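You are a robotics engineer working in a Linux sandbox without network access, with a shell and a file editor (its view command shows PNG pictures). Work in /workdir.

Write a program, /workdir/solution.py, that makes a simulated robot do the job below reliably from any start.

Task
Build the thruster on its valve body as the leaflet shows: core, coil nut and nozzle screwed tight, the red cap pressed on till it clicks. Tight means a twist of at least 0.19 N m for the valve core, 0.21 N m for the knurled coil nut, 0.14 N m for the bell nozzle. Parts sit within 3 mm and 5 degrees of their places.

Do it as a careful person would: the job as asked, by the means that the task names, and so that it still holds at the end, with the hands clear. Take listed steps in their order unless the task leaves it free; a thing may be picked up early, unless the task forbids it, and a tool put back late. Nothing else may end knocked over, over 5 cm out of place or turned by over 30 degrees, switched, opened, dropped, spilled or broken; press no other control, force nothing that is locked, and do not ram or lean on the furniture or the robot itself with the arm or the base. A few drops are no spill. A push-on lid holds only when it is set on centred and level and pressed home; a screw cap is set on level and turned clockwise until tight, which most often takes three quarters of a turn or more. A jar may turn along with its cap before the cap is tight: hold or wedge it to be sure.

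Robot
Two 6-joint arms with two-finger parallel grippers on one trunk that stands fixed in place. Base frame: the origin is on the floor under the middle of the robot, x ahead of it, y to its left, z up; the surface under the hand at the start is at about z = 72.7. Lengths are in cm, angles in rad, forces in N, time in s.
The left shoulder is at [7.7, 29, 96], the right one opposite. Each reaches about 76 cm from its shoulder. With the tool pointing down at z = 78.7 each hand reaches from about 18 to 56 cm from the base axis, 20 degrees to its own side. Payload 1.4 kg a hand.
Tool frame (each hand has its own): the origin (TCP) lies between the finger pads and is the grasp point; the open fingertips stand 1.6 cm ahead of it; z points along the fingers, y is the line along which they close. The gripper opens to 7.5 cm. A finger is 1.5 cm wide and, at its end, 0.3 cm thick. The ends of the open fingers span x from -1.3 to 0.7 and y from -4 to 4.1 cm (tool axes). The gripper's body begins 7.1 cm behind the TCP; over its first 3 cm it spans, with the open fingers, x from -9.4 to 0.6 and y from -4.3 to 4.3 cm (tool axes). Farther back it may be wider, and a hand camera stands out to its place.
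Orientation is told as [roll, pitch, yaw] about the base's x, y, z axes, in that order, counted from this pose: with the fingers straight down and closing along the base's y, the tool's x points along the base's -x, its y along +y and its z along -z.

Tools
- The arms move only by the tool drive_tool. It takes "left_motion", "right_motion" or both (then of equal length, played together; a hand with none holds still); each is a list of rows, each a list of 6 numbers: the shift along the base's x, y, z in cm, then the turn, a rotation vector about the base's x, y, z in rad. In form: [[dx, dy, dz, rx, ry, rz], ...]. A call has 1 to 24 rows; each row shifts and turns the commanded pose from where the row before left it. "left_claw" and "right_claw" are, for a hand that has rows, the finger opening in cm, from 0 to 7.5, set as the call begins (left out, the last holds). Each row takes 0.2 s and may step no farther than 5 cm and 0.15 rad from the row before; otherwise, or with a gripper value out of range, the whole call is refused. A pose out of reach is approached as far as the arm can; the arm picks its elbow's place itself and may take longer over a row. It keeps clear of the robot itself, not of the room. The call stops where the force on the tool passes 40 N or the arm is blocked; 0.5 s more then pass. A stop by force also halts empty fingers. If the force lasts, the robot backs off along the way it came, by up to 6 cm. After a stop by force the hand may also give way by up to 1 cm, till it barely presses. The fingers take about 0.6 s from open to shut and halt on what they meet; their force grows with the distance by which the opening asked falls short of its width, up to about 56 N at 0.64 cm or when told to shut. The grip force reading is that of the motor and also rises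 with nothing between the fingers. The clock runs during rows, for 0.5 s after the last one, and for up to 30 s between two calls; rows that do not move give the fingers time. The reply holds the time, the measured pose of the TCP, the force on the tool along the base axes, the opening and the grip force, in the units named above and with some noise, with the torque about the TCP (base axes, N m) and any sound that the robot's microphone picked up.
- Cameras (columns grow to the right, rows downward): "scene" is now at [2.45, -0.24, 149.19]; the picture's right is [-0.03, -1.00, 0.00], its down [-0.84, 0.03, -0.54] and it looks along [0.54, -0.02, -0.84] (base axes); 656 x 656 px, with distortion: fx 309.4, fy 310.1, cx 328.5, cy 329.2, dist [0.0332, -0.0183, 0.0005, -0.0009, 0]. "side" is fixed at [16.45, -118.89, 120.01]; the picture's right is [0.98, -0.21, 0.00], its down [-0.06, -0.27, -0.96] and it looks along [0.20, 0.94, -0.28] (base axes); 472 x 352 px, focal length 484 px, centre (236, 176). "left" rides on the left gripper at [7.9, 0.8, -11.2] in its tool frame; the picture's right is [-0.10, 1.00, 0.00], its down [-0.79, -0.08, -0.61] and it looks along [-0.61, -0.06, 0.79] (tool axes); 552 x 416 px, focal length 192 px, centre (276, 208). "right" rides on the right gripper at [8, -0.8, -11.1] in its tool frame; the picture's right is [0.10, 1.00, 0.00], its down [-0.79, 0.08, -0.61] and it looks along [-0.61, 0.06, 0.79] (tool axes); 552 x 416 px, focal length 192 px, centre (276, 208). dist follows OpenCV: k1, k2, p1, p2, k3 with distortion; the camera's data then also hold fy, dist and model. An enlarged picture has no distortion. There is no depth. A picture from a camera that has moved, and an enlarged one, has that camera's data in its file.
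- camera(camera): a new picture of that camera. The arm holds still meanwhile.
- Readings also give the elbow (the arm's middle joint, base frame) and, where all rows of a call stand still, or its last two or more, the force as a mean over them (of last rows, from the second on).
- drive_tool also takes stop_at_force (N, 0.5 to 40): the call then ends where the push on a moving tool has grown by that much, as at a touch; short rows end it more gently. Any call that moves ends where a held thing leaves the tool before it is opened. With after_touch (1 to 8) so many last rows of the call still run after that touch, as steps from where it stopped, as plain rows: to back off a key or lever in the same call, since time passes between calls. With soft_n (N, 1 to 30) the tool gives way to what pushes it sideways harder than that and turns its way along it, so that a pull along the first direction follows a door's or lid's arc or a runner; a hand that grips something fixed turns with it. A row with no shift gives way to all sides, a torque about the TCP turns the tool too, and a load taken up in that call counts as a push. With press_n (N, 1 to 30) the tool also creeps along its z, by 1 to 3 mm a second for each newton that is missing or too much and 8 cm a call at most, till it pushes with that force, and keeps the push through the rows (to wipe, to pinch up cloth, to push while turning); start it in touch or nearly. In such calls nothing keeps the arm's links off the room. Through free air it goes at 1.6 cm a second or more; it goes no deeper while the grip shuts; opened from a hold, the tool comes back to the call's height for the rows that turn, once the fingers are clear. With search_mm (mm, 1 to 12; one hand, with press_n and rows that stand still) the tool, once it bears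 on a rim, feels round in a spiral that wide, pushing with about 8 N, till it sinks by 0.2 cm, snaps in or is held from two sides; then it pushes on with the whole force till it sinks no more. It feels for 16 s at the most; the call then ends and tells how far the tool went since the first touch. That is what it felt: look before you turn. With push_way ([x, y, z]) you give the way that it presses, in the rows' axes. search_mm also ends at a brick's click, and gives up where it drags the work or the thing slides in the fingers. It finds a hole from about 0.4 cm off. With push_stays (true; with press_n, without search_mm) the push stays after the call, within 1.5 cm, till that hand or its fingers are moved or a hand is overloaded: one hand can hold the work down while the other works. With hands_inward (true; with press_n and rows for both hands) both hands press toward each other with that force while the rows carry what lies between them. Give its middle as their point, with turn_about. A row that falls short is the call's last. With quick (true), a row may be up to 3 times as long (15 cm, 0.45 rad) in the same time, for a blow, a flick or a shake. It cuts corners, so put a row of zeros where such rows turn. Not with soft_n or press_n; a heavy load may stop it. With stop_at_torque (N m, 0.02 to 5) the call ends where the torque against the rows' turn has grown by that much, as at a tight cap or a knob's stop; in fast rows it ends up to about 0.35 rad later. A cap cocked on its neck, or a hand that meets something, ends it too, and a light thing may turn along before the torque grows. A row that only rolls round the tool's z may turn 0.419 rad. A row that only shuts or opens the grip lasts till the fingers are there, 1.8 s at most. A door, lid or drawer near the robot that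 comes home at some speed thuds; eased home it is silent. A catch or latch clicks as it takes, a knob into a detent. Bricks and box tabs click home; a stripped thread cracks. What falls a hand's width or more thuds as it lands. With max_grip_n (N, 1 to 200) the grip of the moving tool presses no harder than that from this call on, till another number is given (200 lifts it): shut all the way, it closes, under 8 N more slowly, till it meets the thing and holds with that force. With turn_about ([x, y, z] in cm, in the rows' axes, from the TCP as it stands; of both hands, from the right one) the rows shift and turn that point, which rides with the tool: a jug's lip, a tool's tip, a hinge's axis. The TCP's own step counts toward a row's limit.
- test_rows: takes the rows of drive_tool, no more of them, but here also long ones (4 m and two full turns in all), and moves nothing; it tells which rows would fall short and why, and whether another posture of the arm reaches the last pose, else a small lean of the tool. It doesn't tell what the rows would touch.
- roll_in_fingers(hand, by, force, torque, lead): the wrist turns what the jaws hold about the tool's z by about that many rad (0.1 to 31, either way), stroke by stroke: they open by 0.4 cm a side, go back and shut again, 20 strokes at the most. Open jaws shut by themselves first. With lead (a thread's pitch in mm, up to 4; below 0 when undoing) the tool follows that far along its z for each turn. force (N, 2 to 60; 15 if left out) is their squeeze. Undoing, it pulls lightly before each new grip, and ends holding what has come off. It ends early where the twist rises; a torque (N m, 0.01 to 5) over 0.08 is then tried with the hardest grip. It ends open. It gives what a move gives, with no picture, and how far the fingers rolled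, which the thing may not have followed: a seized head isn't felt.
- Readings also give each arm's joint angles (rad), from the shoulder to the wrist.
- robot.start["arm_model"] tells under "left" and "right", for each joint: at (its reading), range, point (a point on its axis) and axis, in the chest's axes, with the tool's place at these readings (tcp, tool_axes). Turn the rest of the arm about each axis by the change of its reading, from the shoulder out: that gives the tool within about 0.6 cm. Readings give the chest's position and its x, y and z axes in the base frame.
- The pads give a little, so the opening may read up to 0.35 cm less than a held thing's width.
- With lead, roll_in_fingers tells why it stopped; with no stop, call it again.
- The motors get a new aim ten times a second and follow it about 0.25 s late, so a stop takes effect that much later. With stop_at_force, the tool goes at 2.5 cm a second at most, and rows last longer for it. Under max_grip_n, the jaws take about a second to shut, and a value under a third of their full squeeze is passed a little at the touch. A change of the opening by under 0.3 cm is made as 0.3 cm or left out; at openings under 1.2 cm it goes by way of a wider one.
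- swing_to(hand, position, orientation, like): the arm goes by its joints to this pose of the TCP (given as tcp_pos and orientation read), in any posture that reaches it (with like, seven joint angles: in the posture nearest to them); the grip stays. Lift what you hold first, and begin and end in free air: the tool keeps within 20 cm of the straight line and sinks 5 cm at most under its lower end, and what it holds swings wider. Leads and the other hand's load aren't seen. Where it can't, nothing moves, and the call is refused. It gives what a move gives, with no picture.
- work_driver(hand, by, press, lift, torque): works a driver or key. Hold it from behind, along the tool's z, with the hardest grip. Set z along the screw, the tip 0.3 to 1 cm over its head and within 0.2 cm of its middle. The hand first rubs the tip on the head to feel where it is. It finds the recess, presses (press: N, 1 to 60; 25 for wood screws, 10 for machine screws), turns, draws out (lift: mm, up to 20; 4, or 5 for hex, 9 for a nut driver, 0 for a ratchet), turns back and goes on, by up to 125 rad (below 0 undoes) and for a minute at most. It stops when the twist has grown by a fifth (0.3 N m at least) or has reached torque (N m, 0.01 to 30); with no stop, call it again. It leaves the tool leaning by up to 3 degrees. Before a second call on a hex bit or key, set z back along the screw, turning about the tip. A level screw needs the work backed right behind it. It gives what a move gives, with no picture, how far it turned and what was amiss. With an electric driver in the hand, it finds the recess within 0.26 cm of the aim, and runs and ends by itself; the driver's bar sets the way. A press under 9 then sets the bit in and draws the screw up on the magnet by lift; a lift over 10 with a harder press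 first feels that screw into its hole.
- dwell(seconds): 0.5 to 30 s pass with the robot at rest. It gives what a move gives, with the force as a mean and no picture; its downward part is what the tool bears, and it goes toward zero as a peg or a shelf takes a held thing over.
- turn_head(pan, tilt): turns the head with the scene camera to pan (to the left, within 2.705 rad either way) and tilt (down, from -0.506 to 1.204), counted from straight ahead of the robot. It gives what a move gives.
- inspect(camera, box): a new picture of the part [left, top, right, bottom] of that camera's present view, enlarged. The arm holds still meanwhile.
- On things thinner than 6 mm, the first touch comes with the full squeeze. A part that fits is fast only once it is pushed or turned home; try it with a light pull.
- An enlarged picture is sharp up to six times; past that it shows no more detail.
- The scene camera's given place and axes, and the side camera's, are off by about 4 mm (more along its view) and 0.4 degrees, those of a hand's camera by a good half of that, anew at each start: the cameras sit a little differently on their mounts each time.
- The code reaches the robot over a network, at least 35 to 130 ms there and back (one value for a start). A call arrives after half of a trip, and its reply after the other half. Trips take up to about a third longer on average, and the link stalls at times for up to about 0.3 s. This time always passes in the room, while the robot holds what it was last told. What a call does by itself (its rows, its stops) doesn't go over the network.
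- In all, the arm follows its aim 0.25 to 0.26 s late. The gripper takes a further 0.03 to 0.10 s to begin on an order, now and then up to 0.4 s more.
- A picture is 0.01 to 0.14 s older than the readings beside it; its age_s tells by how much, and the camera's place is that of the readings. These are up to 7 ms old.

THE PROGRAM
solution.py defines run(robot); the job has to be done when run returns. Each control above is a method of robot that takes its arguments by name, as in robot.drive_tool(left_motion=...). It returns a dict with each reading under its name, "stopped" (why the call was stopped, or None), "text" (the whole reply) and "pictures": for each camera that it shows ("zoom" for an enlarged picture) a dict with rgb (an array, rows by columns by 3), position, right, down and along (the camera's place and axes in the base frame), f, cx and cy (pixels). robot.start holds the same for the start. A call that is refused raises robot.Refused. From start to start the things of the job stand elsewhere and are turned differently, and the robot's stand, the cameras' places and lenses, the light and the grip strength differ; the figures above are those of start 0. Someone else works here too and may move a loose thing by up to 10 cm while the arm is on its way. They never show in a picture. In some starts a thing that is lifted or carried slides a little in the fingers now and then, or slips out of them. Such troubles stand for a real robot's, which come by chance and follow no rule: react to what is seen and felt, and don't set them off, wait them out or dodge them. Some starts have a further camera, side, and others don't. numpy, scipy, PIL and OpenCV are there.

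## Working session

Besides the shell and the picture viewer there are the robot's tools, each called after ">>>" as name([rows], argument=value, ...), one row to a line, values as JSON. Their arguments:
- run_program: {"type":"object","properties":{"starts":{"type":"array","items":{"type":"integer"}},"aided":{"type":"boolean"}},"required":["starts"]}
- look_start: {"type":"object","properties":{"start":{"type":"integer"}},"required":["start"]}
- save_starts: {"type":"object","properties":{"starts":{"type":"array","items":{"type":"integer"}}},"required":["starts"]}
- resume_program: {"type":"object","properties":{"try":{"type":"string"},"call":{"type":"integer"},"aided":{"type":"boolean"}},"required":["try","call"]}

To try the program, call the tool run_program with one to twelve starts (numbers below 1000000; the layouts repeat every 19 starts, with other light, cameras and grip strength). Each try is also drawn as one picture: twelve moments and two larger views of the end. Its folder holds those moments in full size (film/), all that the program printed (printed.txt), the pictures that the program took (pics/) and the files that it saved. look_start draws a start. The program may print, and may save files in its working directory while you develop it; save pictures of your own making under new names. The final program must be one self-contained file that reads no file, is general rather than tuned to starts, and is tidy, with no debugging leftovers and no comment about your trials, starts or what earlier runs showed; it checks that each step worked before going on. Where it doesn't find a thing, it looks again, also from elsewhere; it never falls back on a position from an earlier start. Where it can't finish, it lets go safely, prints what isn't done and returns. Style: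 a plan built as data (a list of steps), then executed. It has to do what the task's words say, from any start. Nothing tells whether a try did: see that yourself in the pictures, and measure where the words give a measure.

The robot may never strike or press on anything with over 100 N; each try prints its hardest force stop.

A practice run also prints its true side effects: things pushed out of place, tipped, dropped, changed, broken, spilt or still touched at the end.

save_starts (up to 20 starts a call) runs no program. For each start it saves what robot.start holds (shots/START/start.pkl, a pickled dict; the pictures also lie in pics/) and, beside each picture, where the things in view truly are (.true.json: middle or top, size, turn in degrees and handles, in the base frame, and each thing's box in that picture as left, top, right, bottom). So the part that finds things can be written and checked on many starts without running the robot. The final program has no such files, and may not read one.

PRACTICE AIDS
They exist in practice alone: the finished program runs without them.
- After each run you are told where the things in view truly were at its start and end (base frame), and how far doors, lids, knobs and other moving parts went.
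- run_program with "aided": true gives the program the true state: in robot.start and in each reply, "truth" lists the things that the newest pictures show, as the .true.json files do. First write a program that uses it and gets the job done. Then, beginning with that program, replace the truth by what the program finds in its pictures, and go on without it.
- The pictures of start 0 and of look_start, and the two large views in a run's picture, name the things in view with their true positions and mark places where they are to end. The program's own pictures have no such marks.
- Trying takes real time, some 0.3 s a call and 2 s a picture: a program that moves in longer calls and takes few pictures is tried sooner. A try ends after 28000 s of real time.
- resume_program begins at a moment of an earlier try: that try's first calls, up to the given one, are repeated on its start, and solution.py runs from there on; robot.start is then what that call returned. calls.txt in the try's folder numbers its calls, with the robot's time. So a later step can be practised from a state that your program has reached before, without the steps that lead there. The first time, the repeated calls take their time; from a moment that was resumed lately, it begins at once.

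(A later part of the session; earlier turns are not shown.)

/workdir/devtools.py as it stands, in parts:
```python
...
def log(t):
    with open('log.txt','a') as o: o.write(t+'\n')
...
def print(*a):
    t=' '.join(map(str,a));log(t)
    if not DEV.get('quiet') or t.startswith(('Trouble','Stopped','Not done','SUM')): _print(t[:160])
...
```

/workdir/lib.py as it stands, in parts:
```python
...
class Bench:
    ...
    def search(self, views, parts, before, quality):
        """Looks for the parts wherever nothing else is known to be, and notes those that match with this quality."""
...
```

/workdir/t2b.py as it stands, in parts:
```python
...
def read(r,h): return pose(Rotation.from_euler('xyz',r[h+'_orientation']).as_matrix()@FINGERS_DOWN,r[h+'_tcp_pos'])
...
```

>>> run_program(starts=[0,2,3,5,7,10,11,12,15,17,18,8], aided=true)

```text
start 0: the program ran to its end; ended at 1303 s after 682 calls; force stops 0; side effects: th coil on the floor; th cap on the floor; th core was dropped, not set down; th coil was dropped, not set down; picture: runs/042_start0/film.png
truly, at the start (base frame, cm): sintered gas filter middle [41.8, -2.9, 74.0], turned -90.0 degrees; solenoid coil middle [44.2, 27.9, 74.1], turned -119.0 degrees; coil shield middle [49.2, -34.7, 73.6], turned 83.0 degrees; valve core middle [56.0, -26.0, 74.8], turned 23.0 degrees; knurled coil nut middle [48.3, 0.0, 73.4], turned 86.0 degrees; bell nozzle middle [43.6, -15.6, 74.3], turned 139.0 degrees; nozzle dust cap middle [54.2, 26.4, 73.5], turned 47.0 degrees; leaflet middle [70.6, 7.8, 86.0], turned -85.0 degrees
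truly, at the end (base frame, cm): sintered gas filter middle [33.2, 0.9, 73.7], turned 115.0 degrees; solenoid coil middle [-390.0, 280.7, 2.0], turned 169.0 degrees; coil shield middle [34.4, -21.5, 73.6], turned 23.0 degrees; valve core middle [51.5, 5.6, 77.2], turned 143.0 degrees; knurled coil nut middle [49.5, -5.8, 73.4], turned 176.0 degrees; bell nozzle middle [37.5, -8.2, 74.3], turned -70.0 degrees; nozzle dust cap middle [-2.7, -25.2, 2.8], turned -5.0 degrees; mirror segment middle [44.0, -67.0, 73.5], turned -96.0 degrees; mirror segment middle [44.0, -76.0, 73.5], turned -70.0 degrees; mirror segment middle [52.5, -67.0, 73.5], turned -76.0 degrees

start 2: the program ran to its end; ended at 1311 s after 732 calls; force stops 1, the hardest at 40 N; side effects: th coil on the floor; th core was dropped, not set down; th coil was dropped, not set down; picture: runs/042_start2/film.png
truly, at the start (base frame, cm): sintered gas filter middle [41.2, -9.3, 74.0], turned 153.0 degrees; solenoid coil middle [36.7, 30.4, 74.1], turned 166.0 degrees; coil shield middle [34.0, -15.0, 73.6], turned 53.0 degrees; valve core middle [25.6, -29.0, 74.8], turned -158.0 degrees; knurled coil nut middle [28.5, 3.5, 73.4], turned 171.0 degrees; bell nozzle middle [30.3, 9.7, 74.3], turned 51.0 degrees; nozzle dust cap middle [52.9, 33.5, 73.5], turned 151.0 degrees
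truly, at the end (base frame, cm): sintered gas filter middle [14.6, 2.8, 73.7], turned 163.0 degrees; solenoid coil middle [60.8, 64.7, 1.9], turned 125.0 degrees; coil shield middle [-0.2, 16.2, 6.9], turned 0.0 degrees; valve core middle [20.1, -2.6, 74.3], turned 83.0 degrees; knurled coil nut middle [52.6, -17.7, 73.4], turned 62.0 degrees; bell nozzle middle [31.7, -4.6, 75.4], turned -18.0 degrees; nozzle dust cap middle [47.4, 23.7, 73.5], turned 138.0 degrees; mirror segment middle [34.0, -57.0, 73.5], turned -96.0 degrees; mirror segment middle [34.0, -66.0, 73.5], turned -70.0 degrees; mirror segment middle [42.5, -57.0, 73.5], turned -76.0 degrees; mirror segment middle [42.5, -66.0, 73.5], turned -87.0 degrees

start 3: the program ran to its end; ended at 1287 s after 680 calls; force stops 0; side effects: th coil on the floor; th nut on the floor; th core was dropped, not set down; th coil was dropped, not set down; picture: runs/042_start3/film.png
truly, at the start (base frame, cm): sintered gas filter middle [56.0, 38.9, 74.0], turned 116.0 degrees; solenoid coil middle [42.7, 29.6, 74.1], turned -87.0 degrees; coil shield middle [52.2, -15.5, 73.6], turned -148.0 degrees; valve core middle [31.9, -25.5, 74.8], turned -91.0 degrees; knurled coil nut middle [47.0, 3.4, 73.4], turned 123.0 degrees; bell nozzle middle [51.5, -4.7, 74.3], turned 95.0 degrees; nozzle dust cap middle [52.8, 26.0, 73.5], turned 124.0 degrees; mirror segment middle [44.0, -52.0, 73.5], turned -96.0 degrees; mirror segment middle [44.0, -61.0, 73.5], turned -70.0 degrees; mirror segment middle [52.5, -52.0, 73.5], turned -76.0 degrees; mirror segment middle [52.5, -61.0, 73.5], turned -87.0 degrees
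truly, at the end (base frame, cm): sintered gas filter middle [56.0, 48.2, 73.7], turned 90.0 degrees; solenoid coil middle [72.7, 73.3, 1.9], turned -99.0 degrees; coil shield middle [41.0, 9.2, 73.6], turned -145.0 degrees; valve core middle [53.8, -9.8, 74.8], turned 180.0 degrees; knurled coil nut middle [27.7, -40.7, 2.0], turned -60.0 degrees; bell nozzle middle [51.4, 20.0, 74.3], turned -132.0 degrees; nozzle dust cap middle [43.0, 9.9, 74.8], turned 27.0 degrees; mirror segment middle [44.0, -52.0, 73.5], turned -96.0 degrees; mirror segment middle [44.0, -61.0, 73.5], turned -70.0 degrees; mirror segment middle [52.5, -52.0, 73.5], turned -76.0 degrees; mirror segment middle [52.5, -61.0, 73.5], turned -87.0 degrees

start 5: the program ran to its end; ended at 1303 s after 676 calls; force stops 0; side effects: th coil on the floor; th filter is still touched; th coil was dropped, not set down; th core was dropped, not set down; picture: runs/042_start5/film.png
truly, at the start (base frame, cm): sintered gas filter middle [25.1, 12.6, 74.0], turned -83.0 degrees; solenoid coil middle [54.4, 24.8, 74.1], turned 119.0 degrees; coil shield middle [54.2, -30.0, 73.6], turned 93.0 degrees; valve core middle [40.9, -18.4, 74.8], turned 116.0 degrees; knurled coil nut middle [30.2, 0.1, 73.4], turned -103.0 degrees; bell nozzle middle [48.3, -7.2, 74.3], turned 123.0 degrees; nozzle dust cap middle [42.9, 45.5, 73.5], turned 14.0 degrees; mirror segment middle [39.0, -57.0, 73.5], turned -96.0 degrees; mirror segment middle [47.5, -57.0, 73.5], turned -76.0 degrees; mirror segment middle [39.0, -66.0, 73.5], turned -70.0 degrees; mirror segment middle [47.5, -66.0, 73.5], turned -87.0 degrees; leaflet middle [71.5, 12.9, 86.0], turned -89.0 degrees
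truly, at the end (base frame, cm): sintered gas filter middle [11.1, -6.6, 15.0], turned 7.0 degrees; solenoid coil middle [-239.8, 281.1, 2.0], turned 142.0 degrees; coil shield middle [39.4, -26.6, 75.1], turned -1.0 degrees; valve core middle [60.6, 30.7, 74.8], turned -163.0 degrees; knurled coil nut middle [33.7, 4.7, 73.4], turned -44.0 degrees; bell nozzle middle [50.4, -11.5, 74.3], turned 180.0 degrees; nozzle dust cap middle [59.4, 7.3, 73.5], turned -115.0 degrees; mirror segment middle [39.0, -57.0, 73.5], turned -96.0 degrees; mirror segment middle [39.0, -66.0, 73.5], turned -70.0 degrees; mirror segment middle [47.5, -57.0, 73.5], turned -76.0 degrees; mirror segment middle [47.5, -66.0, 73.5], turned -87.0 degrees

start 7: the program ran to its end; ended at 1335 s after 695 calls; force stops 0; side effects: th coil was dropped, not set down; th core was dropped, not set down; picture: runs/042_start7/film.png
truly, at the start (base frame, cm): sintered gas filter middle [39.5, 24.7, 74.0], turned -126.0 degrees; solenoid coil middle [29.1, 38.8, 74.1], turned 141.0 degrees; coil shield middle [40.3, -6.0, 73.6], turned -38.0 degrees; valve core middle [34.1, 12.1, 74.8], turned -31.0 degrees; knurled coil nut middle [61.9, -13.1, 73.4], turned 171.0 degrees; bell nozzle middle [47.4, -5.5, 74.3], turned 156.0 degrees; nozzle dust cap middle [46.9, 16.5, 73.5], turned -30.0 degrees; leaflet middle [69.2, 20.2, 86.0], turned -92.0 degrees
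truly, at the end (base frame, cm): sintered gas filter middle [48.4, -53.3, 73.7], turned -88.0 degrees; solenoid coil middle [42.0, -9.9, 74.1], turned -49.0 degrees; coil shield middle [56.1, -12.2, 73.6], turned 1.0 degrees; valve core middle [35.2, 4.3, 74.3], turned 178.0 degrees; knurled coil nut middle [57.4, 2.1, 74.0], turned 131.0 degrees; bell nozzle middle [39.0, 6.4, 74.3], turned -137.0 degrees; nozzle dust cap middle [49.7, 22.4, 73.5], turned -157.0 degrees; mirror segment middle [39.0, -57.0, 73.5], turned -96.0 degrees; mirror segment middle [39.0, -66.0, 73.5], turned -70.0 degrees; mirror segment middle [47.5, -57.1, 73.5], turned -77.0 degrees; mirror segment middle [47.5, -66.0, 73.5], turned -87.0 degrees

start 10: the program ran to its end; ended at 1344 s after 753 calls; force stops 0; side effects: th shield on the floor; th coil is still touched; th coil was dropped, not set down; th core was dropped, not set down; picture: runs/042_start10/film.png
truly, at the start (base frame, cm): sintered gas filter middle [38.0, 3.9, 74.0], turned 154.0 degrees; solenoid coil middle [36.8, 36.2, 74.1], turned -178.0 degrees; coil shield middle [25.9, -3.9, 73.6], turned 89.0 degrees; valve core middle [42.4, 14.5, 74.8], turned -156.0 degrees; knurled coil nut middle [53.7, -1.8, 73.4], turned 13.0 degrees; bell nozzle middle [51.5, 25.1, 74.3], turned 48.0 degrees; nozzle dust cap middle [44.2, 33.3, 73.5], turned 92.0 degrees
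truly, at the end (base frame, cm): sintered gas filter middle [40.6, 7.7, 74.0], turned 20.0 degrees; solenoid coil middle [7.6, 7.5, 15.4], turned -84.0 degrees; coil shield middle [-32.2, -117.6, 2.9], turned -108.0 degrees; valve core middle [37.2, -15.0, 74.3], turned 105.0 degrees; knurled coil nut middle [41.0, 4.9, 74.2], turned -99.0 degrees; bell nozzle middle [39.1, 12.7, 74.3], turned -139.0 degrees; nozzle dust cap middle [39.3, 7.9, 74.7], turned -82.0 degrees; mirror segment middle [39.0, -52.0, 73.5], turned -96.0 degrees; mirror segment middle [39.0, -61.0, 73.5], turned -70.0 degrees; mirror segment middle [47.5, -52.0, 73.5], turned -76.0 degrees; mirror segment middle [47.5, -61.0, 73.5], turned -87.0 degrees

start 11: the program ran to its end; ended at 1357 s after 750 calls; force stops 0; side effects: th filter on the floor; th shield on the floor; th cap on the floor; th coil was dropped, not set down; th core was dropped, not set down; picture: runs/042_start11/film.png
truly, at the start (base frame, cm): sintered gas filter middle [54.0, -8.1, 74.0], turned 78.0 degrees; solenoid coil middle [39.7, 18.9, 74.1], turned -36.0 degrees; coil shield middle [50.0, -35.2, 73.6], turned -91.0 degrees; valve core middle [43.1, -15.1, 74.8], turned 177.0 degrees; knurled coil nut middle [43.2, 9.1, 73.4], turned -16.0 degrees; bell nozzle middle [41.6, 40.7, 74.3], turned 78.0 degrees; nozzle dust cap middle [50.8, 19.6, 73.5], turned -4.0 degrees; leaflet middle [71.5, 12.8, 86.0], turned -95.0 degrees; mirror segment middle [39.0, -57.0, 73.5], turned -96.0 degrees
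truly, at the end (base frame, cm): sintered gas filter middle [-9.6, 48.3, 1.5], turned -125.0 degrees; solenoid coil middle [49.9, 17.9, 74.1], turned -71.0 degrees; coil shield middle [15.1, -26.4, 1.4], turned -34.0 degrees; valve core middle [18.5, 9.9, 74.8], turned -160.0 degrees; knurled coil nut middle [33.9, 3.1, 73.4], turned 179.0 degrees; bell nozzle middle [59.8, 18.5, 74.3], turned -70.0 degrees; nozzle dust cap middle [52.0, 56.8, 1.3], turned -117.0 degrees; mirror segment middle [39.0, -57.0, 73.5], turned -96.0 degrees; mirror segment middle [39.0, -66.0, 73.5], turned -70.0 degrees; mirror segment middle [47.5, -57.0, 73.5], turned -76.0 degrees; mirror segment middle [47.5, -66.0, 73.5], turned -87.0 degrees

start 12: the program ran to its end; ended at 1250 s after 680 calls; force stops 0; side effects: th filter on the floor; picture: runs/042_start12/film.png
truly, at the start (base frame, cm): sintered gas filter middle [43.4, -13.8, 74.0], turned -35.0 degrees; solenoid coil middle [53.5, 40.3, 74.1], turned -49.0 degrees; coil shield middle [45.0, -2.6, 73.6], turned 51.0 degrees; valve core middle [55.6, -7.3, 74.8], turned 171.0 degrees; knurled coil nut middle [51.8, -29.8, 73.4], turned -34.0 degrees; bell nozzle middle [37.9, 48.1, 74.3], turned 126.0 degrees; nozzle dust cap middle [34.5, 24.9, 73.5], turned 135.0 degrees; mirror segment middle [44.0, -52.0, 73.5], turned -96.0 degrees; mirror segment middle [52.5, -52.0, 73.5], turned -76.0 degrees
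truly, at the end (base frame, cm): sintered gas filter middle [96.1, 21.9, 1.0], turned -21.0 degrees; solenoid coil middle [67.9, 14.2, 74.1], turned 105.0 degrees; coil shield middle [25.0, 27.6, 75.1], turned -3.0 degrees; valve core middle [38.1, 25.0, 74.3], turned 82.0 degrees; knurled coil nut middle [51.7, 8.6, 74.0], turned -36.0 degrees; bell nozzle middle [57.6, 1.6, 74.8], turned 6.0 degrees; nozzle dust cap middle [28.5, 19.3, 73.5], turned -44.0 degrees; mirror segment middle [44.0, -52.0, 73.5], turned -96.0 degrees; mirror segment middle [44.0, -61.0, 73.5], turned -70.0 degrees; mirror segment middle [52.5, -52.0, 73.5], turned -76.0 degrees; mirror segment middle [52.5, -61.0, 73.5], turned -87.0 degrees

start 15: the program ran to its end; ended at 1256 s after 757 calls; force stops 0; side effects: th coil on the floor; th cap on the floor; th coil was dropped, not set down; th core was dropped, not set down; picture: runs/042_start15/film.png
truly, at the start (base frame, cm): sintered gas filter middle [48.1, 40.5, 74.0], turned 130.0 degrees; solenoid coil middle [56.5, 27.6, 74.1], turned -108.0 degrees; coil shield middle [45.2, -3.7, 73.6], turned -88.0 degrees; valve core middle [41.5, 10.6, 74.3], turned 24.0 degrees; knurled coil nut middle [50.6, 18.8, 73.4], turned 138.0 degrees; bell nozzle middle [32.7, -0.7, 74.3], turned 77.0 degrees; nozzle dust cap middle [52.6, 47.9, 73.5], turned -83.0 degrees
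truly, at the end (base frame, cm): sintered gas filter middle [57.1, 17.7, 74.0], turned -120.0 degrees; solenoid coil middle [48.3, 57.1, 2.5], turned -96.0 degrees; coil shield middle [33.3, 18.0, 75.1], turned 151.0 degrees; valve core middle [62.8, -2.7, 74.3], turned -141.0 degrees; knurled coil nut middle [64.3, 1.4, 73.4], turned -43.0 degrees; bell nozzle middle [48.3, 27.0, 74.3], turned -91.0 degrees; nozzle dust cap middle [57.4, -138.4, 2.8], turned -67.0 degrees; mirror segment middle [44.0, -52.0, 73.5], turned -96.0 degrees; mirror segment middle [44.0, -61.0, 73.5], turned -70.0 degrees; mirror segment middle [52.5, -52.0, 73.5], turned -76.0 degrees; mirror segment middle [52.5, -61.0, 73.5], turned -87.0 degrees

start 17: the program ran to its end; ended at 1226 s after 643 calls; force stops 1, the hardest at 40 N; side effects: th core on the floor; th nut on the floor; th nozzle on the floor; th coil was dropped, not set down; picture: runs/042_start17/film.png
truly, at the start (base frame, cm): sintered gas filter middle [40.9, 11.0, 74.0], turned 72.0 degrees; solenoid coil middle [48.1, 38.1, 74.1], turned -49.0 degrees; coil shield middle [46.2, -20.5, 73.6], turned 63.0 degrees; valve core middle [59.9, -28.5, 74.8], turned 178.0 degrees; knurled coil nut middle [39.5, 5.6, 73.4], turned 78.0 degrees; bell nozzle middle [30.4, 8.1, 74.3], turned -153.0 degrees; nozzle dust cap middle [39.9, 25.1, 73.5], turned -165.0 degrees; mirror segment middle [39.0, -57.0, 73.5], turned -96.0 degrees; mirror segment middle [47.5, -57.0, 73.5], turned -76.0 degrees; mirror segment middle [39.0, -66.0, 73.5], turned -70.0 degrees; mirror segment middle [47.5, -66.0, 73.5], turned -87.0 degrees
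truly, at the end (base frame, cm): sintered gas filter middle [59.3, -7.5, 74.3], turned 19.0 degrees; solenoid coil middle [61.9, 8.7, 75.0], turned -53.0 degrees; coil shield middle [54.1, -29.7, 73.6], turned 169.0 degrees; valve core middle [-3.5, -133.3, 2.6], turned -89.0 degrees; knurled coil nut middle [26.4, 45.9, 2.0], turned 70.0 degrees; bell nozzle middle [41.2, -6.5, 2.1], turned 155.0 degrees; nozzle dust cap middle [58.8, -7.7, 73.5], turned 162.0 degrees; mirror segment middle [39.0, -57.0, 73.5], turned -96.0 degrees; mirror segment middle [39.0, -66.0, 73.5], turned -70.0 degrees; mirror segment middle [47.5, -57.0, 73.5], turned -76.0 degrees; mirror segment middle [47.5, -66.0, 73.5], turned -87.0 degrees

start 18: the program ran to its end; ended at 1333 s after 724 calls; force stops 1, the hardest at 41 N; side effects: th core was dropped, not set down; th coil was dropped, not set down; picture: runs/042_start18/film.png
truly, at the start (base frame, cm): sintered gas filter middle [48.0, -11.7, 74.0], turned 57.0 degrees; solenoid coil middle [40.8, 11.5, 74.1], turned 151.0 degrees; coil shield middle [26.4, -20.9, 73.6], turned -37.0 degrees; valve core middle [36.8, 3.8, 74.8], turned 170.0 degrees; knurled coil nut middle [37.7, -8.5, 73.4], turned 43.0 degrees; bell nozzle middle [50.9, 14.8, 74.3], turned 88.0 degrees; nozzle dust cap middle [35.6, 25.5, 73.5], turned -168.0 degrees; leaflet middle [71.2, 14.7, 86.0], turned -95.0 degrees
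truly, at the end (base frame, cm): sintered gas filter middle [38.8, 6.2, 73.7], turned -128.0 degrees; solenoid coil middle [44.7, -0.6, 74.1], turned 167.0 degrees; coil shield middle [33.9, -25.5, 75.1], turned -180.0 degrees; valve core middle [54.9, 18.2, 74.3], turned -174.0 degrees; knurled coil nut middle [48.0, 6.3, 74.2], turned 56.0 degrees; bell nozzle middle [59.8, 11.1, 74.3], turned 150.0 degrees; nozzle dust cap middle [43.7, -14.1, 73.5], turned 153.0 degrees; mirror segment middle [39.0, -62.0, 73.5], turned -96.0 degrees; mirror segment middle [39.0, -71.0, 73.5], turned -70.0 degrees; mirror segment middle [47.5, -62.0, 73.5], turned -76.0 degrees; mirror segment middle [47.5, -71.0, 73.5], turned -87.0 degrees

start 8: the program ran to its end; ended at 1346 s after 698 calls; force stops 0; side effects: th cap on the floor; picture: runs/042_start8/film.png
truly, at the start (base frame, cm): sintered gas filter middle [43.5, 21.0, 74.0], turned -60.0 degrees; solenoid coil middle [42.4, 51.5, 74.1], turned -19.0 degrees; coil shield middle [45.4, -13.8, 73.6], turned 121.0 degrees; valve core middle [49.1, -0.2, 74.8], turned 77.0 degrees; knurled coil nut middle [38.2, -30.6, 73.4], turned -72.0 degrees; bell nozzle middle [41.7, 29.8, 74.3], turned 43.0 degrees; nozzle dust cap middle [41.1, 11.9, 73.5], turned -99.0 degrees; mirror segment middle [39.0, -52.0, 73.5], turned -96.0 degrees; mirror segment middle [47.5, -52.0, 73.5], turned -76.0 degrees; leaflet middle [67.4, 33.7, 86.0], turned -76.0 degrees
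truly, at the end (base frame, cm): sintered gas filter middle [36.8, 9.3, 74.0], turned -143.0 degrees; solenoid coil middle [-11.2, -14.4, 6.0], turned -92.0 degrees; coil shield middle [59.5, -65.1, 73.6], turned -4.0 degrees; valve core middle [43.7, 32.8, 74.3], turned -23.0 degrees; knurled coil nut middle [55.1, 1.8, 73.7], turned -53.0 degrees; bell nozzle middle [47.3, 12.6, 74.8], turned -106.0 degrees; nozzle dust cap middle [27.1, -30.9, 2.8], turned 83.0 degrees; mirror segment middle [39.0, -52.0, 73.5], turned -96.0 degrees; mirror segment middle [39.0, -61.0, 73.5], turned -70.0 degrees; mirror segment middle [47.5, -52.0, 73.5], turned -76.0 degrees; mirror segment middle [47.5, -61.0, 73.5], turned -87.0 degrees
```

```bash
cd /workdir; cat > an17.py <<'E'
import sys,re,glob,numpy as np,collections
S=collections.defaultdict(lambda:collections.Counter());fr=[]
for run in sorted(glob.glob('runs/'+sys.argv[1])):
    L=open(run+'/log.txt').read().split('\n');body=np.array(re.search(r'fixtures .*\[(.*)\]',''.join(l+'\n' for l in L))[1].split(),float)
    for i,l in enumerate(L):
        m=re.match(r'(\d+)@\d+ DROP (.+?) \[(.*?)\] (\S+) row (\d+) (\d+) (\S+)',l)
        if not m: continue
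        p=m[2];fr.append(float(m[7]));tr=[];T=None;sv=None
        for k in L[i+1:]:
            s=re.match(r'(\d+)@\d+ SEEN '+p+r' (.*) T \[(.*?)\] y(\S+) t(\d+)',k)
            if s and T is None: T=(np.array(s[3].split(','),float),s[4],s[5],s[2]);sv=s[1]
            if T is not None and k.startswith('trouble'): tr.append(k[8:36])
            if ' HELD '+p in k: out='ok';break
            if ' STUCK '+p in k: out='stuck';T=(np.array(re.search(r'\[(.*?)\]',k)[1].split(','),float),)+T[1:];break
        else: continue
        if T[0][2]<70: out='floor'
        S[p][out]+=1
        if out=='stuck': print(run[9:],sv,p,'from',m[3],'at',T[0],'rel',(T[0][:2]-body).round(1),*T[1:],tr)
for p in S: print(p,dict(S[p]))
print(np.mean(fr))
E
python an17.py '042*'; grep -h STOP runs/042*/log.txt | cut -c1-140
```

```text
start0 58 shield from 0.29 -6.31 17.24 at [ 32.3 -17.7  75.1] rel [-25.4 -12.1] -135.0 180 [ 57.5 -17.6  73.6] t180 0.76 ['the shield lies the other wa', 'the shield lies the other wa']
start0 372 nozzle from -1.63 -0.06 20.41 at [37.5 -8.2 74.3] rel [-20.2  -2.6] -70.0 80 [38.1 -7.8 74.4] t80 0.54 ['the shield is no longer wher', 'the shield is no longer wher']
start10 490 filter from -6.64 -0.79 8.60 at [40.6  7.7 74. ] rel [-10.7  -1.3] 20.0 180 none 0.00 ['the filter is not to be seen', 'the filter is not to be seen']
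start10 534 cap from -3.47 -0.53 20.62 at [40.2  8.9 74.7] rel [-11.1  -0.1] -135.0 37 [40.1  9.  73.5] t0 0.54 ['the cap is no longer where i', 'the cap is no longer where i']
start10 181 coil nut from 2.96 -5.53 19.82 at [43.2  6.2 74.2] rel [-8.1 -2.8] 35.0 90 [42.6  6.  74.2] t90 0.50 ['the coil nut is no longer wh', 'the coil nut is no longer wh']
start11 616 valve core from -2.67 2.84 12.19 at [18.5  9.9 74.8] rel [-32.9   5.8] -160.0 90 none 0.32 ['the valve core is not to be ', 'the valve core is not to be ']
start11 739 nozzle from -7.00 0.42 22.85 at [59.8 18.5 74.3] rel [ 8.4 14.4] -70.0 81 [59.3 18.8 74.4] t80 0.53 ['neither hand can get at the ', 'neither hand can get at the ']
start12 382 cap from -1.45 3.74 23.22 at [28.5 19.3 73.5] rel [-28.4  10.2] -44.0 180 [30.9 -6.6 73.5] t0 0.73 ['the cap lies the other way r', 'the cap lies the other way r']
start12 638 nozzle from -3.49 -1.77 21.52 at [57.6  1.6 74.8] rel [ 0.7 -7.5] 6.0 94 none 0.39 ['the nozzle is not to be seen', 'the nozzle is not to be seen']
start15 57 shield from -0.20 -2.05 21.46 at [33.3 18.  75.1] rel [-22.9   9.1] -53.0 180 [ 35.5 -10.9  73.6] t0 0.75 ['the shield lies the other wa', 'the shield lies the other wa']
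start15 271 filter from 0.32 2.37 11.93 at [57.  17.6 74. ] rel [0.8 8.7] -119.0 180 none 0.00 ['the filter is not to be seen', 'the filter is not to be seen']
start17 66 shield from 0.24 -2.29 20.78 at [ 53.9 -30.2  74.3] rel [  2.4 -34.2] 143.0 17 [ 53.6 -30.3  73.6] t0 0.47 ['the shield is no longer wher', 'the shield is no longer wher']
start17 234 cap from 0.39 0.59 26.85 at [52.3 -4.1 74. ] rel [ 0.8 -8.1] 126.0 166 [51.9 -4.1 73.5] t180 0.59 ['the cap is no longer where i', 'the cap is no longer where i']
start17 601 filter from -2.80 -5.50 10.53 at [59.3 -7.5 74.3] rel [  7.8 -11.5] 19.0 90 none 0.00 ['the filter is not to be seen', 'the filter is not to be seen']
start18 62 shield from -3.92 -6.50 15.67 at [ 33.9 -25.5  75.1] rel [-17.6 -23. ] -70.0 180 [ 34.5 -22.   73.6] t0 0.70 ['the shield lies the other wa', 'the shield lies the other wa']
start2 238 cap from 4.16 4.74 22.62 at [47.4 23.7 73.5] rel [-0.  19.6] -43.0 180 [55.1 18.5 73.5] t0 0.72 ['the cap lies the other way r', 'the cap lies the other way r']
start2 294 filter from -1.46 -5.63 12.90 at [14.6  2.8 73.7] rel [-32.8  -1.3] 163.0 90 none 0.00 ['the filter is not to be seen', 'the filter is not to be seen']
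start2 653 nozzle from -2.16 0.24 20.54 at [31.7 -4.6 75.4] rel [-15.7  -8.7] -18.0 180 [32.1 -4.5 75.4] t180 0.74 ['neither hand can get at the ', 'neither hand can get at the ']
start3 668 cap from -3.84 0.49 21.76 at [43.   9.9 74.8] rel [-13.9   0.9] 27.0 42 [41.1  9.3 73.5] t0 0.61 ['the cap lies the other way r', 'the cap lies the other way r']
start5 504 valve core from -7.01 2.83 9.13 at [60.6 30.7 74.8] rel [ 8.8 27.2] -163.0 90 none 0.32 ['the valve core is not to be ', 'the valve core is not to be ']
start5 246 shield from 0.97 -1.48 17.86 at [ 39.4 -26.6  75.1] rel [-12.4 -30.1] 178.0 180 [ 41.3 -38.5  73.6] t180 0.62 ['the shield lies the other wa', 'the shield lies the other wa']
start5 302 cap from 2.03 6.88 20.29 at [59.4  7.3 73.5] rel [7.6 3.8] -115.0 180 [58.8  6.8 73.5] t0 0.64 ['the cap lies the other way r', 'neither hand can get at the ']
start7 74 nozzle from -3.24 -0.35 20.67 at [48.5  3.8 76.4] rel [-3.3 -0.4] -121.0 0 none 0.36 ['the nozzle is not to be seen', 'the nozzle is not to be seen']
start7 427 shield from -0.18 -4.95 17.56 at [52.  -3.8 74.2] rel [ 0.2 -8. ] -19.0 15 [52.2 -3.7 73.6] t0 0.58 ['the shield is no longer wher', 'the shield is not to be seen']
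start7 515 valve core from -1.98 -1.29 14.43 at [35.2  4.3 74.3] rel [-16.6   0.1] 178.0 106 [34.8  4.4 74.3] t106 0.48 ['neither hand can get at the ', 'neither hand can get at the ']
start7 606 coil nut from -1.43 -5.71 16.73 at [57.4  2.1 74. ] rel [ 5.6 -2.1] 131.0 152 [38.7  5.6 74.2] t90 0.45 ['neither hand can get at the ', 'the coil nut is not to be se']
start8 56 coil nut from 1.05 -4.26 17.08 at [52.7  4.7 74.4] rel [ 0.7 -4.3] -91.0 0 [53.6  4.7 74.4] t0 0.78 ['the coil nut is no longer wh', 'the coil nut is no longer wh']
start8 517 shield from 2.67 -1.86 20.85 at [ 59.5 -65.1  73.6] rel [  7.5 -74.1] -4.0 180 [35.3  8.8 75.1] t90 0.44 ['the shield is no longer wher', 'the shield is not to be seen']
start8 304 nozzle from -1.22 4.50 21.61 at [47.6 13.  74.8] rel [-4.4  4. ] -80.0 94 [47.8 13.1 75.3] t80 0.43 ['the nozzle is no longer wher', 'the nozzle is not to be seen']
start8 473 filter from -5.44 -0.15 11.27 at [36.9  9.2 74. ] rel [-15.1   0.2] -142.0 180 none 0.00 ['the filter is not to be seen', 'the filter is not to be seen']
shield {'stuck': 7, 'floor': 3, 'ok': 6}
valve core {'ok': 34, 'stuck': 3, 'floor': 1}
coil {'ok': 22, 'floor': 5}
cap {'ok': 12, 'floor': 4, 'stuck': 6}
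coil nut {'ok': 29, 'stuck': 3, 'floor': 2}
nozzle {'stuck': 6, 'ok': 25, 'floor': 1}
filter {'ok': 14, 'stuck': 5, 'floor': 3}
0.4904545454545454
   STOP 296 stopped in row 16 (right hand): the arm was blocked; the commanded pose is now the measured one
   STOP 169 stopped in row 4 (left hand): the held thing left the tool; the commanded pose is now the measured one
   STOP 537 stopped in row 4 (left hand): the held thing left the tool; the commanded pose is now the measured one
   STOP 184 stopped in row 10 (left hand): the held thing left the tool; the commanded pose is now the measured one
   STOP 203 stopped in row 4 (left hand): the held thing left the tool; the commanded pose is now the measured one
   STOP 322 stopped in row 4 (left hand): the held thing left the tool; the commanded pose is now the measured one
   STOP 700 stopped in row 10 (left hand): the held thing left the tool; the commanded pose is now the measured one
   STOP 391 stopped in row 24 (left hand): the force on the tool passed its limit at 40 N (the readings are from after the stop); the comman
   STOP 438 stopped in row 6 (left hand): the force on the tool passed its limit at 41 N (the readings are from after the stop); the command
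   STOP 132 stopped in row 2 (right hand): the force on the tool passed its limit at 40 N (the readings are from after the stop); the comman
```

```bash
cd /workdir && wc -l src/* && cat mk.sh && cat e14.py && cat edit.py
```

```text
  136 src/p1_geometry.py
  311 src/p2_vision.py
  241 src/p3_arm.py
  253 src/p4_bench.py
  184 src/p5_planner.py
  571 src/p6_work.py
   36 src/p7_plan.py
 1732 total
#!/bin/sh
cd /workdir; cat src/p* > lib.py; cat lib.py devtools.py $1 > solution.py; python -c "import ast;ast.parse(open('solution.py').read())"
RESUME=None
REVERSE=False
DEV['quiet']=True
def run(robot):
    robot=Spy(robot)
    if RESUME: w,=load(robot,*RESUME)
    else: w=Worker(robot);DEV['arms']=w.arms
    DEV['ctx']=lambda:dict(part=w.part and w.part.name,mounted={p.name:h for p,h in w.bench.mounted.items()},body=w.bench.body,truth=dict(robot.truth),stack=w.stack,held=w.held,height=w.height)
    def saving(f):
        def g(self,*a,**k): save(self);return f(self,*a,**k)
        return g
    Worker.set_on=saving(Worker.set_on)
    if REVERSE:
        def screw2(self,torque):
            Worker.screw(self,torque)
            arm=self.arm;start=arm.tool_at(arm.goal);out=[]
            for a in range(2,31,2):
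                path=arm.joints_for([turned(start,a*DEG*Z,self.stack[:3,3])]*2);arm.follow(path,pushing_down(1.0));out.append(arm.torque)
            note('REVERSE',out,truth=(self,self.part))
            Worker.screw(self,torque)
        PLAN[:]=[replace(s,fasten=partial(screw2,**s.fasten.keywords)) if s.part.thread else s for s in PLAN]
    steps=[s for s in PLAN if s.part not in w.bench.mounted]
    try:
        if not RESUME: w.get_ready()
        while steps:
            save(w);w.carry_out(steps[0]);note('DONE',steps[0].part.name,truth=(w,steps.pop(0).part))
    except (Trouble,robot.Refused) as t: print('Stopped:',t)
    w.withdraw()
    for s in steps: print('Not done:',s.words)
def sub(f,a,b,n=1):
    s=open(f).read(); assert s.count(a)>=1,(f,a); assert n is None or s.count(a)==n,(f,a,s.count(a)); open(f,'w').write(s.replace(a,b))
def span(f,a,b,new):
    s=open(f).read();i=s.index(a);j=s.index(b,i) if b else len(s);open(f,'w').write(s[:i]+new+s[j:])
P1,P2,P3,P4,P5,P6,P7=sorted(__import__('glob').glob('src/p*'))
```

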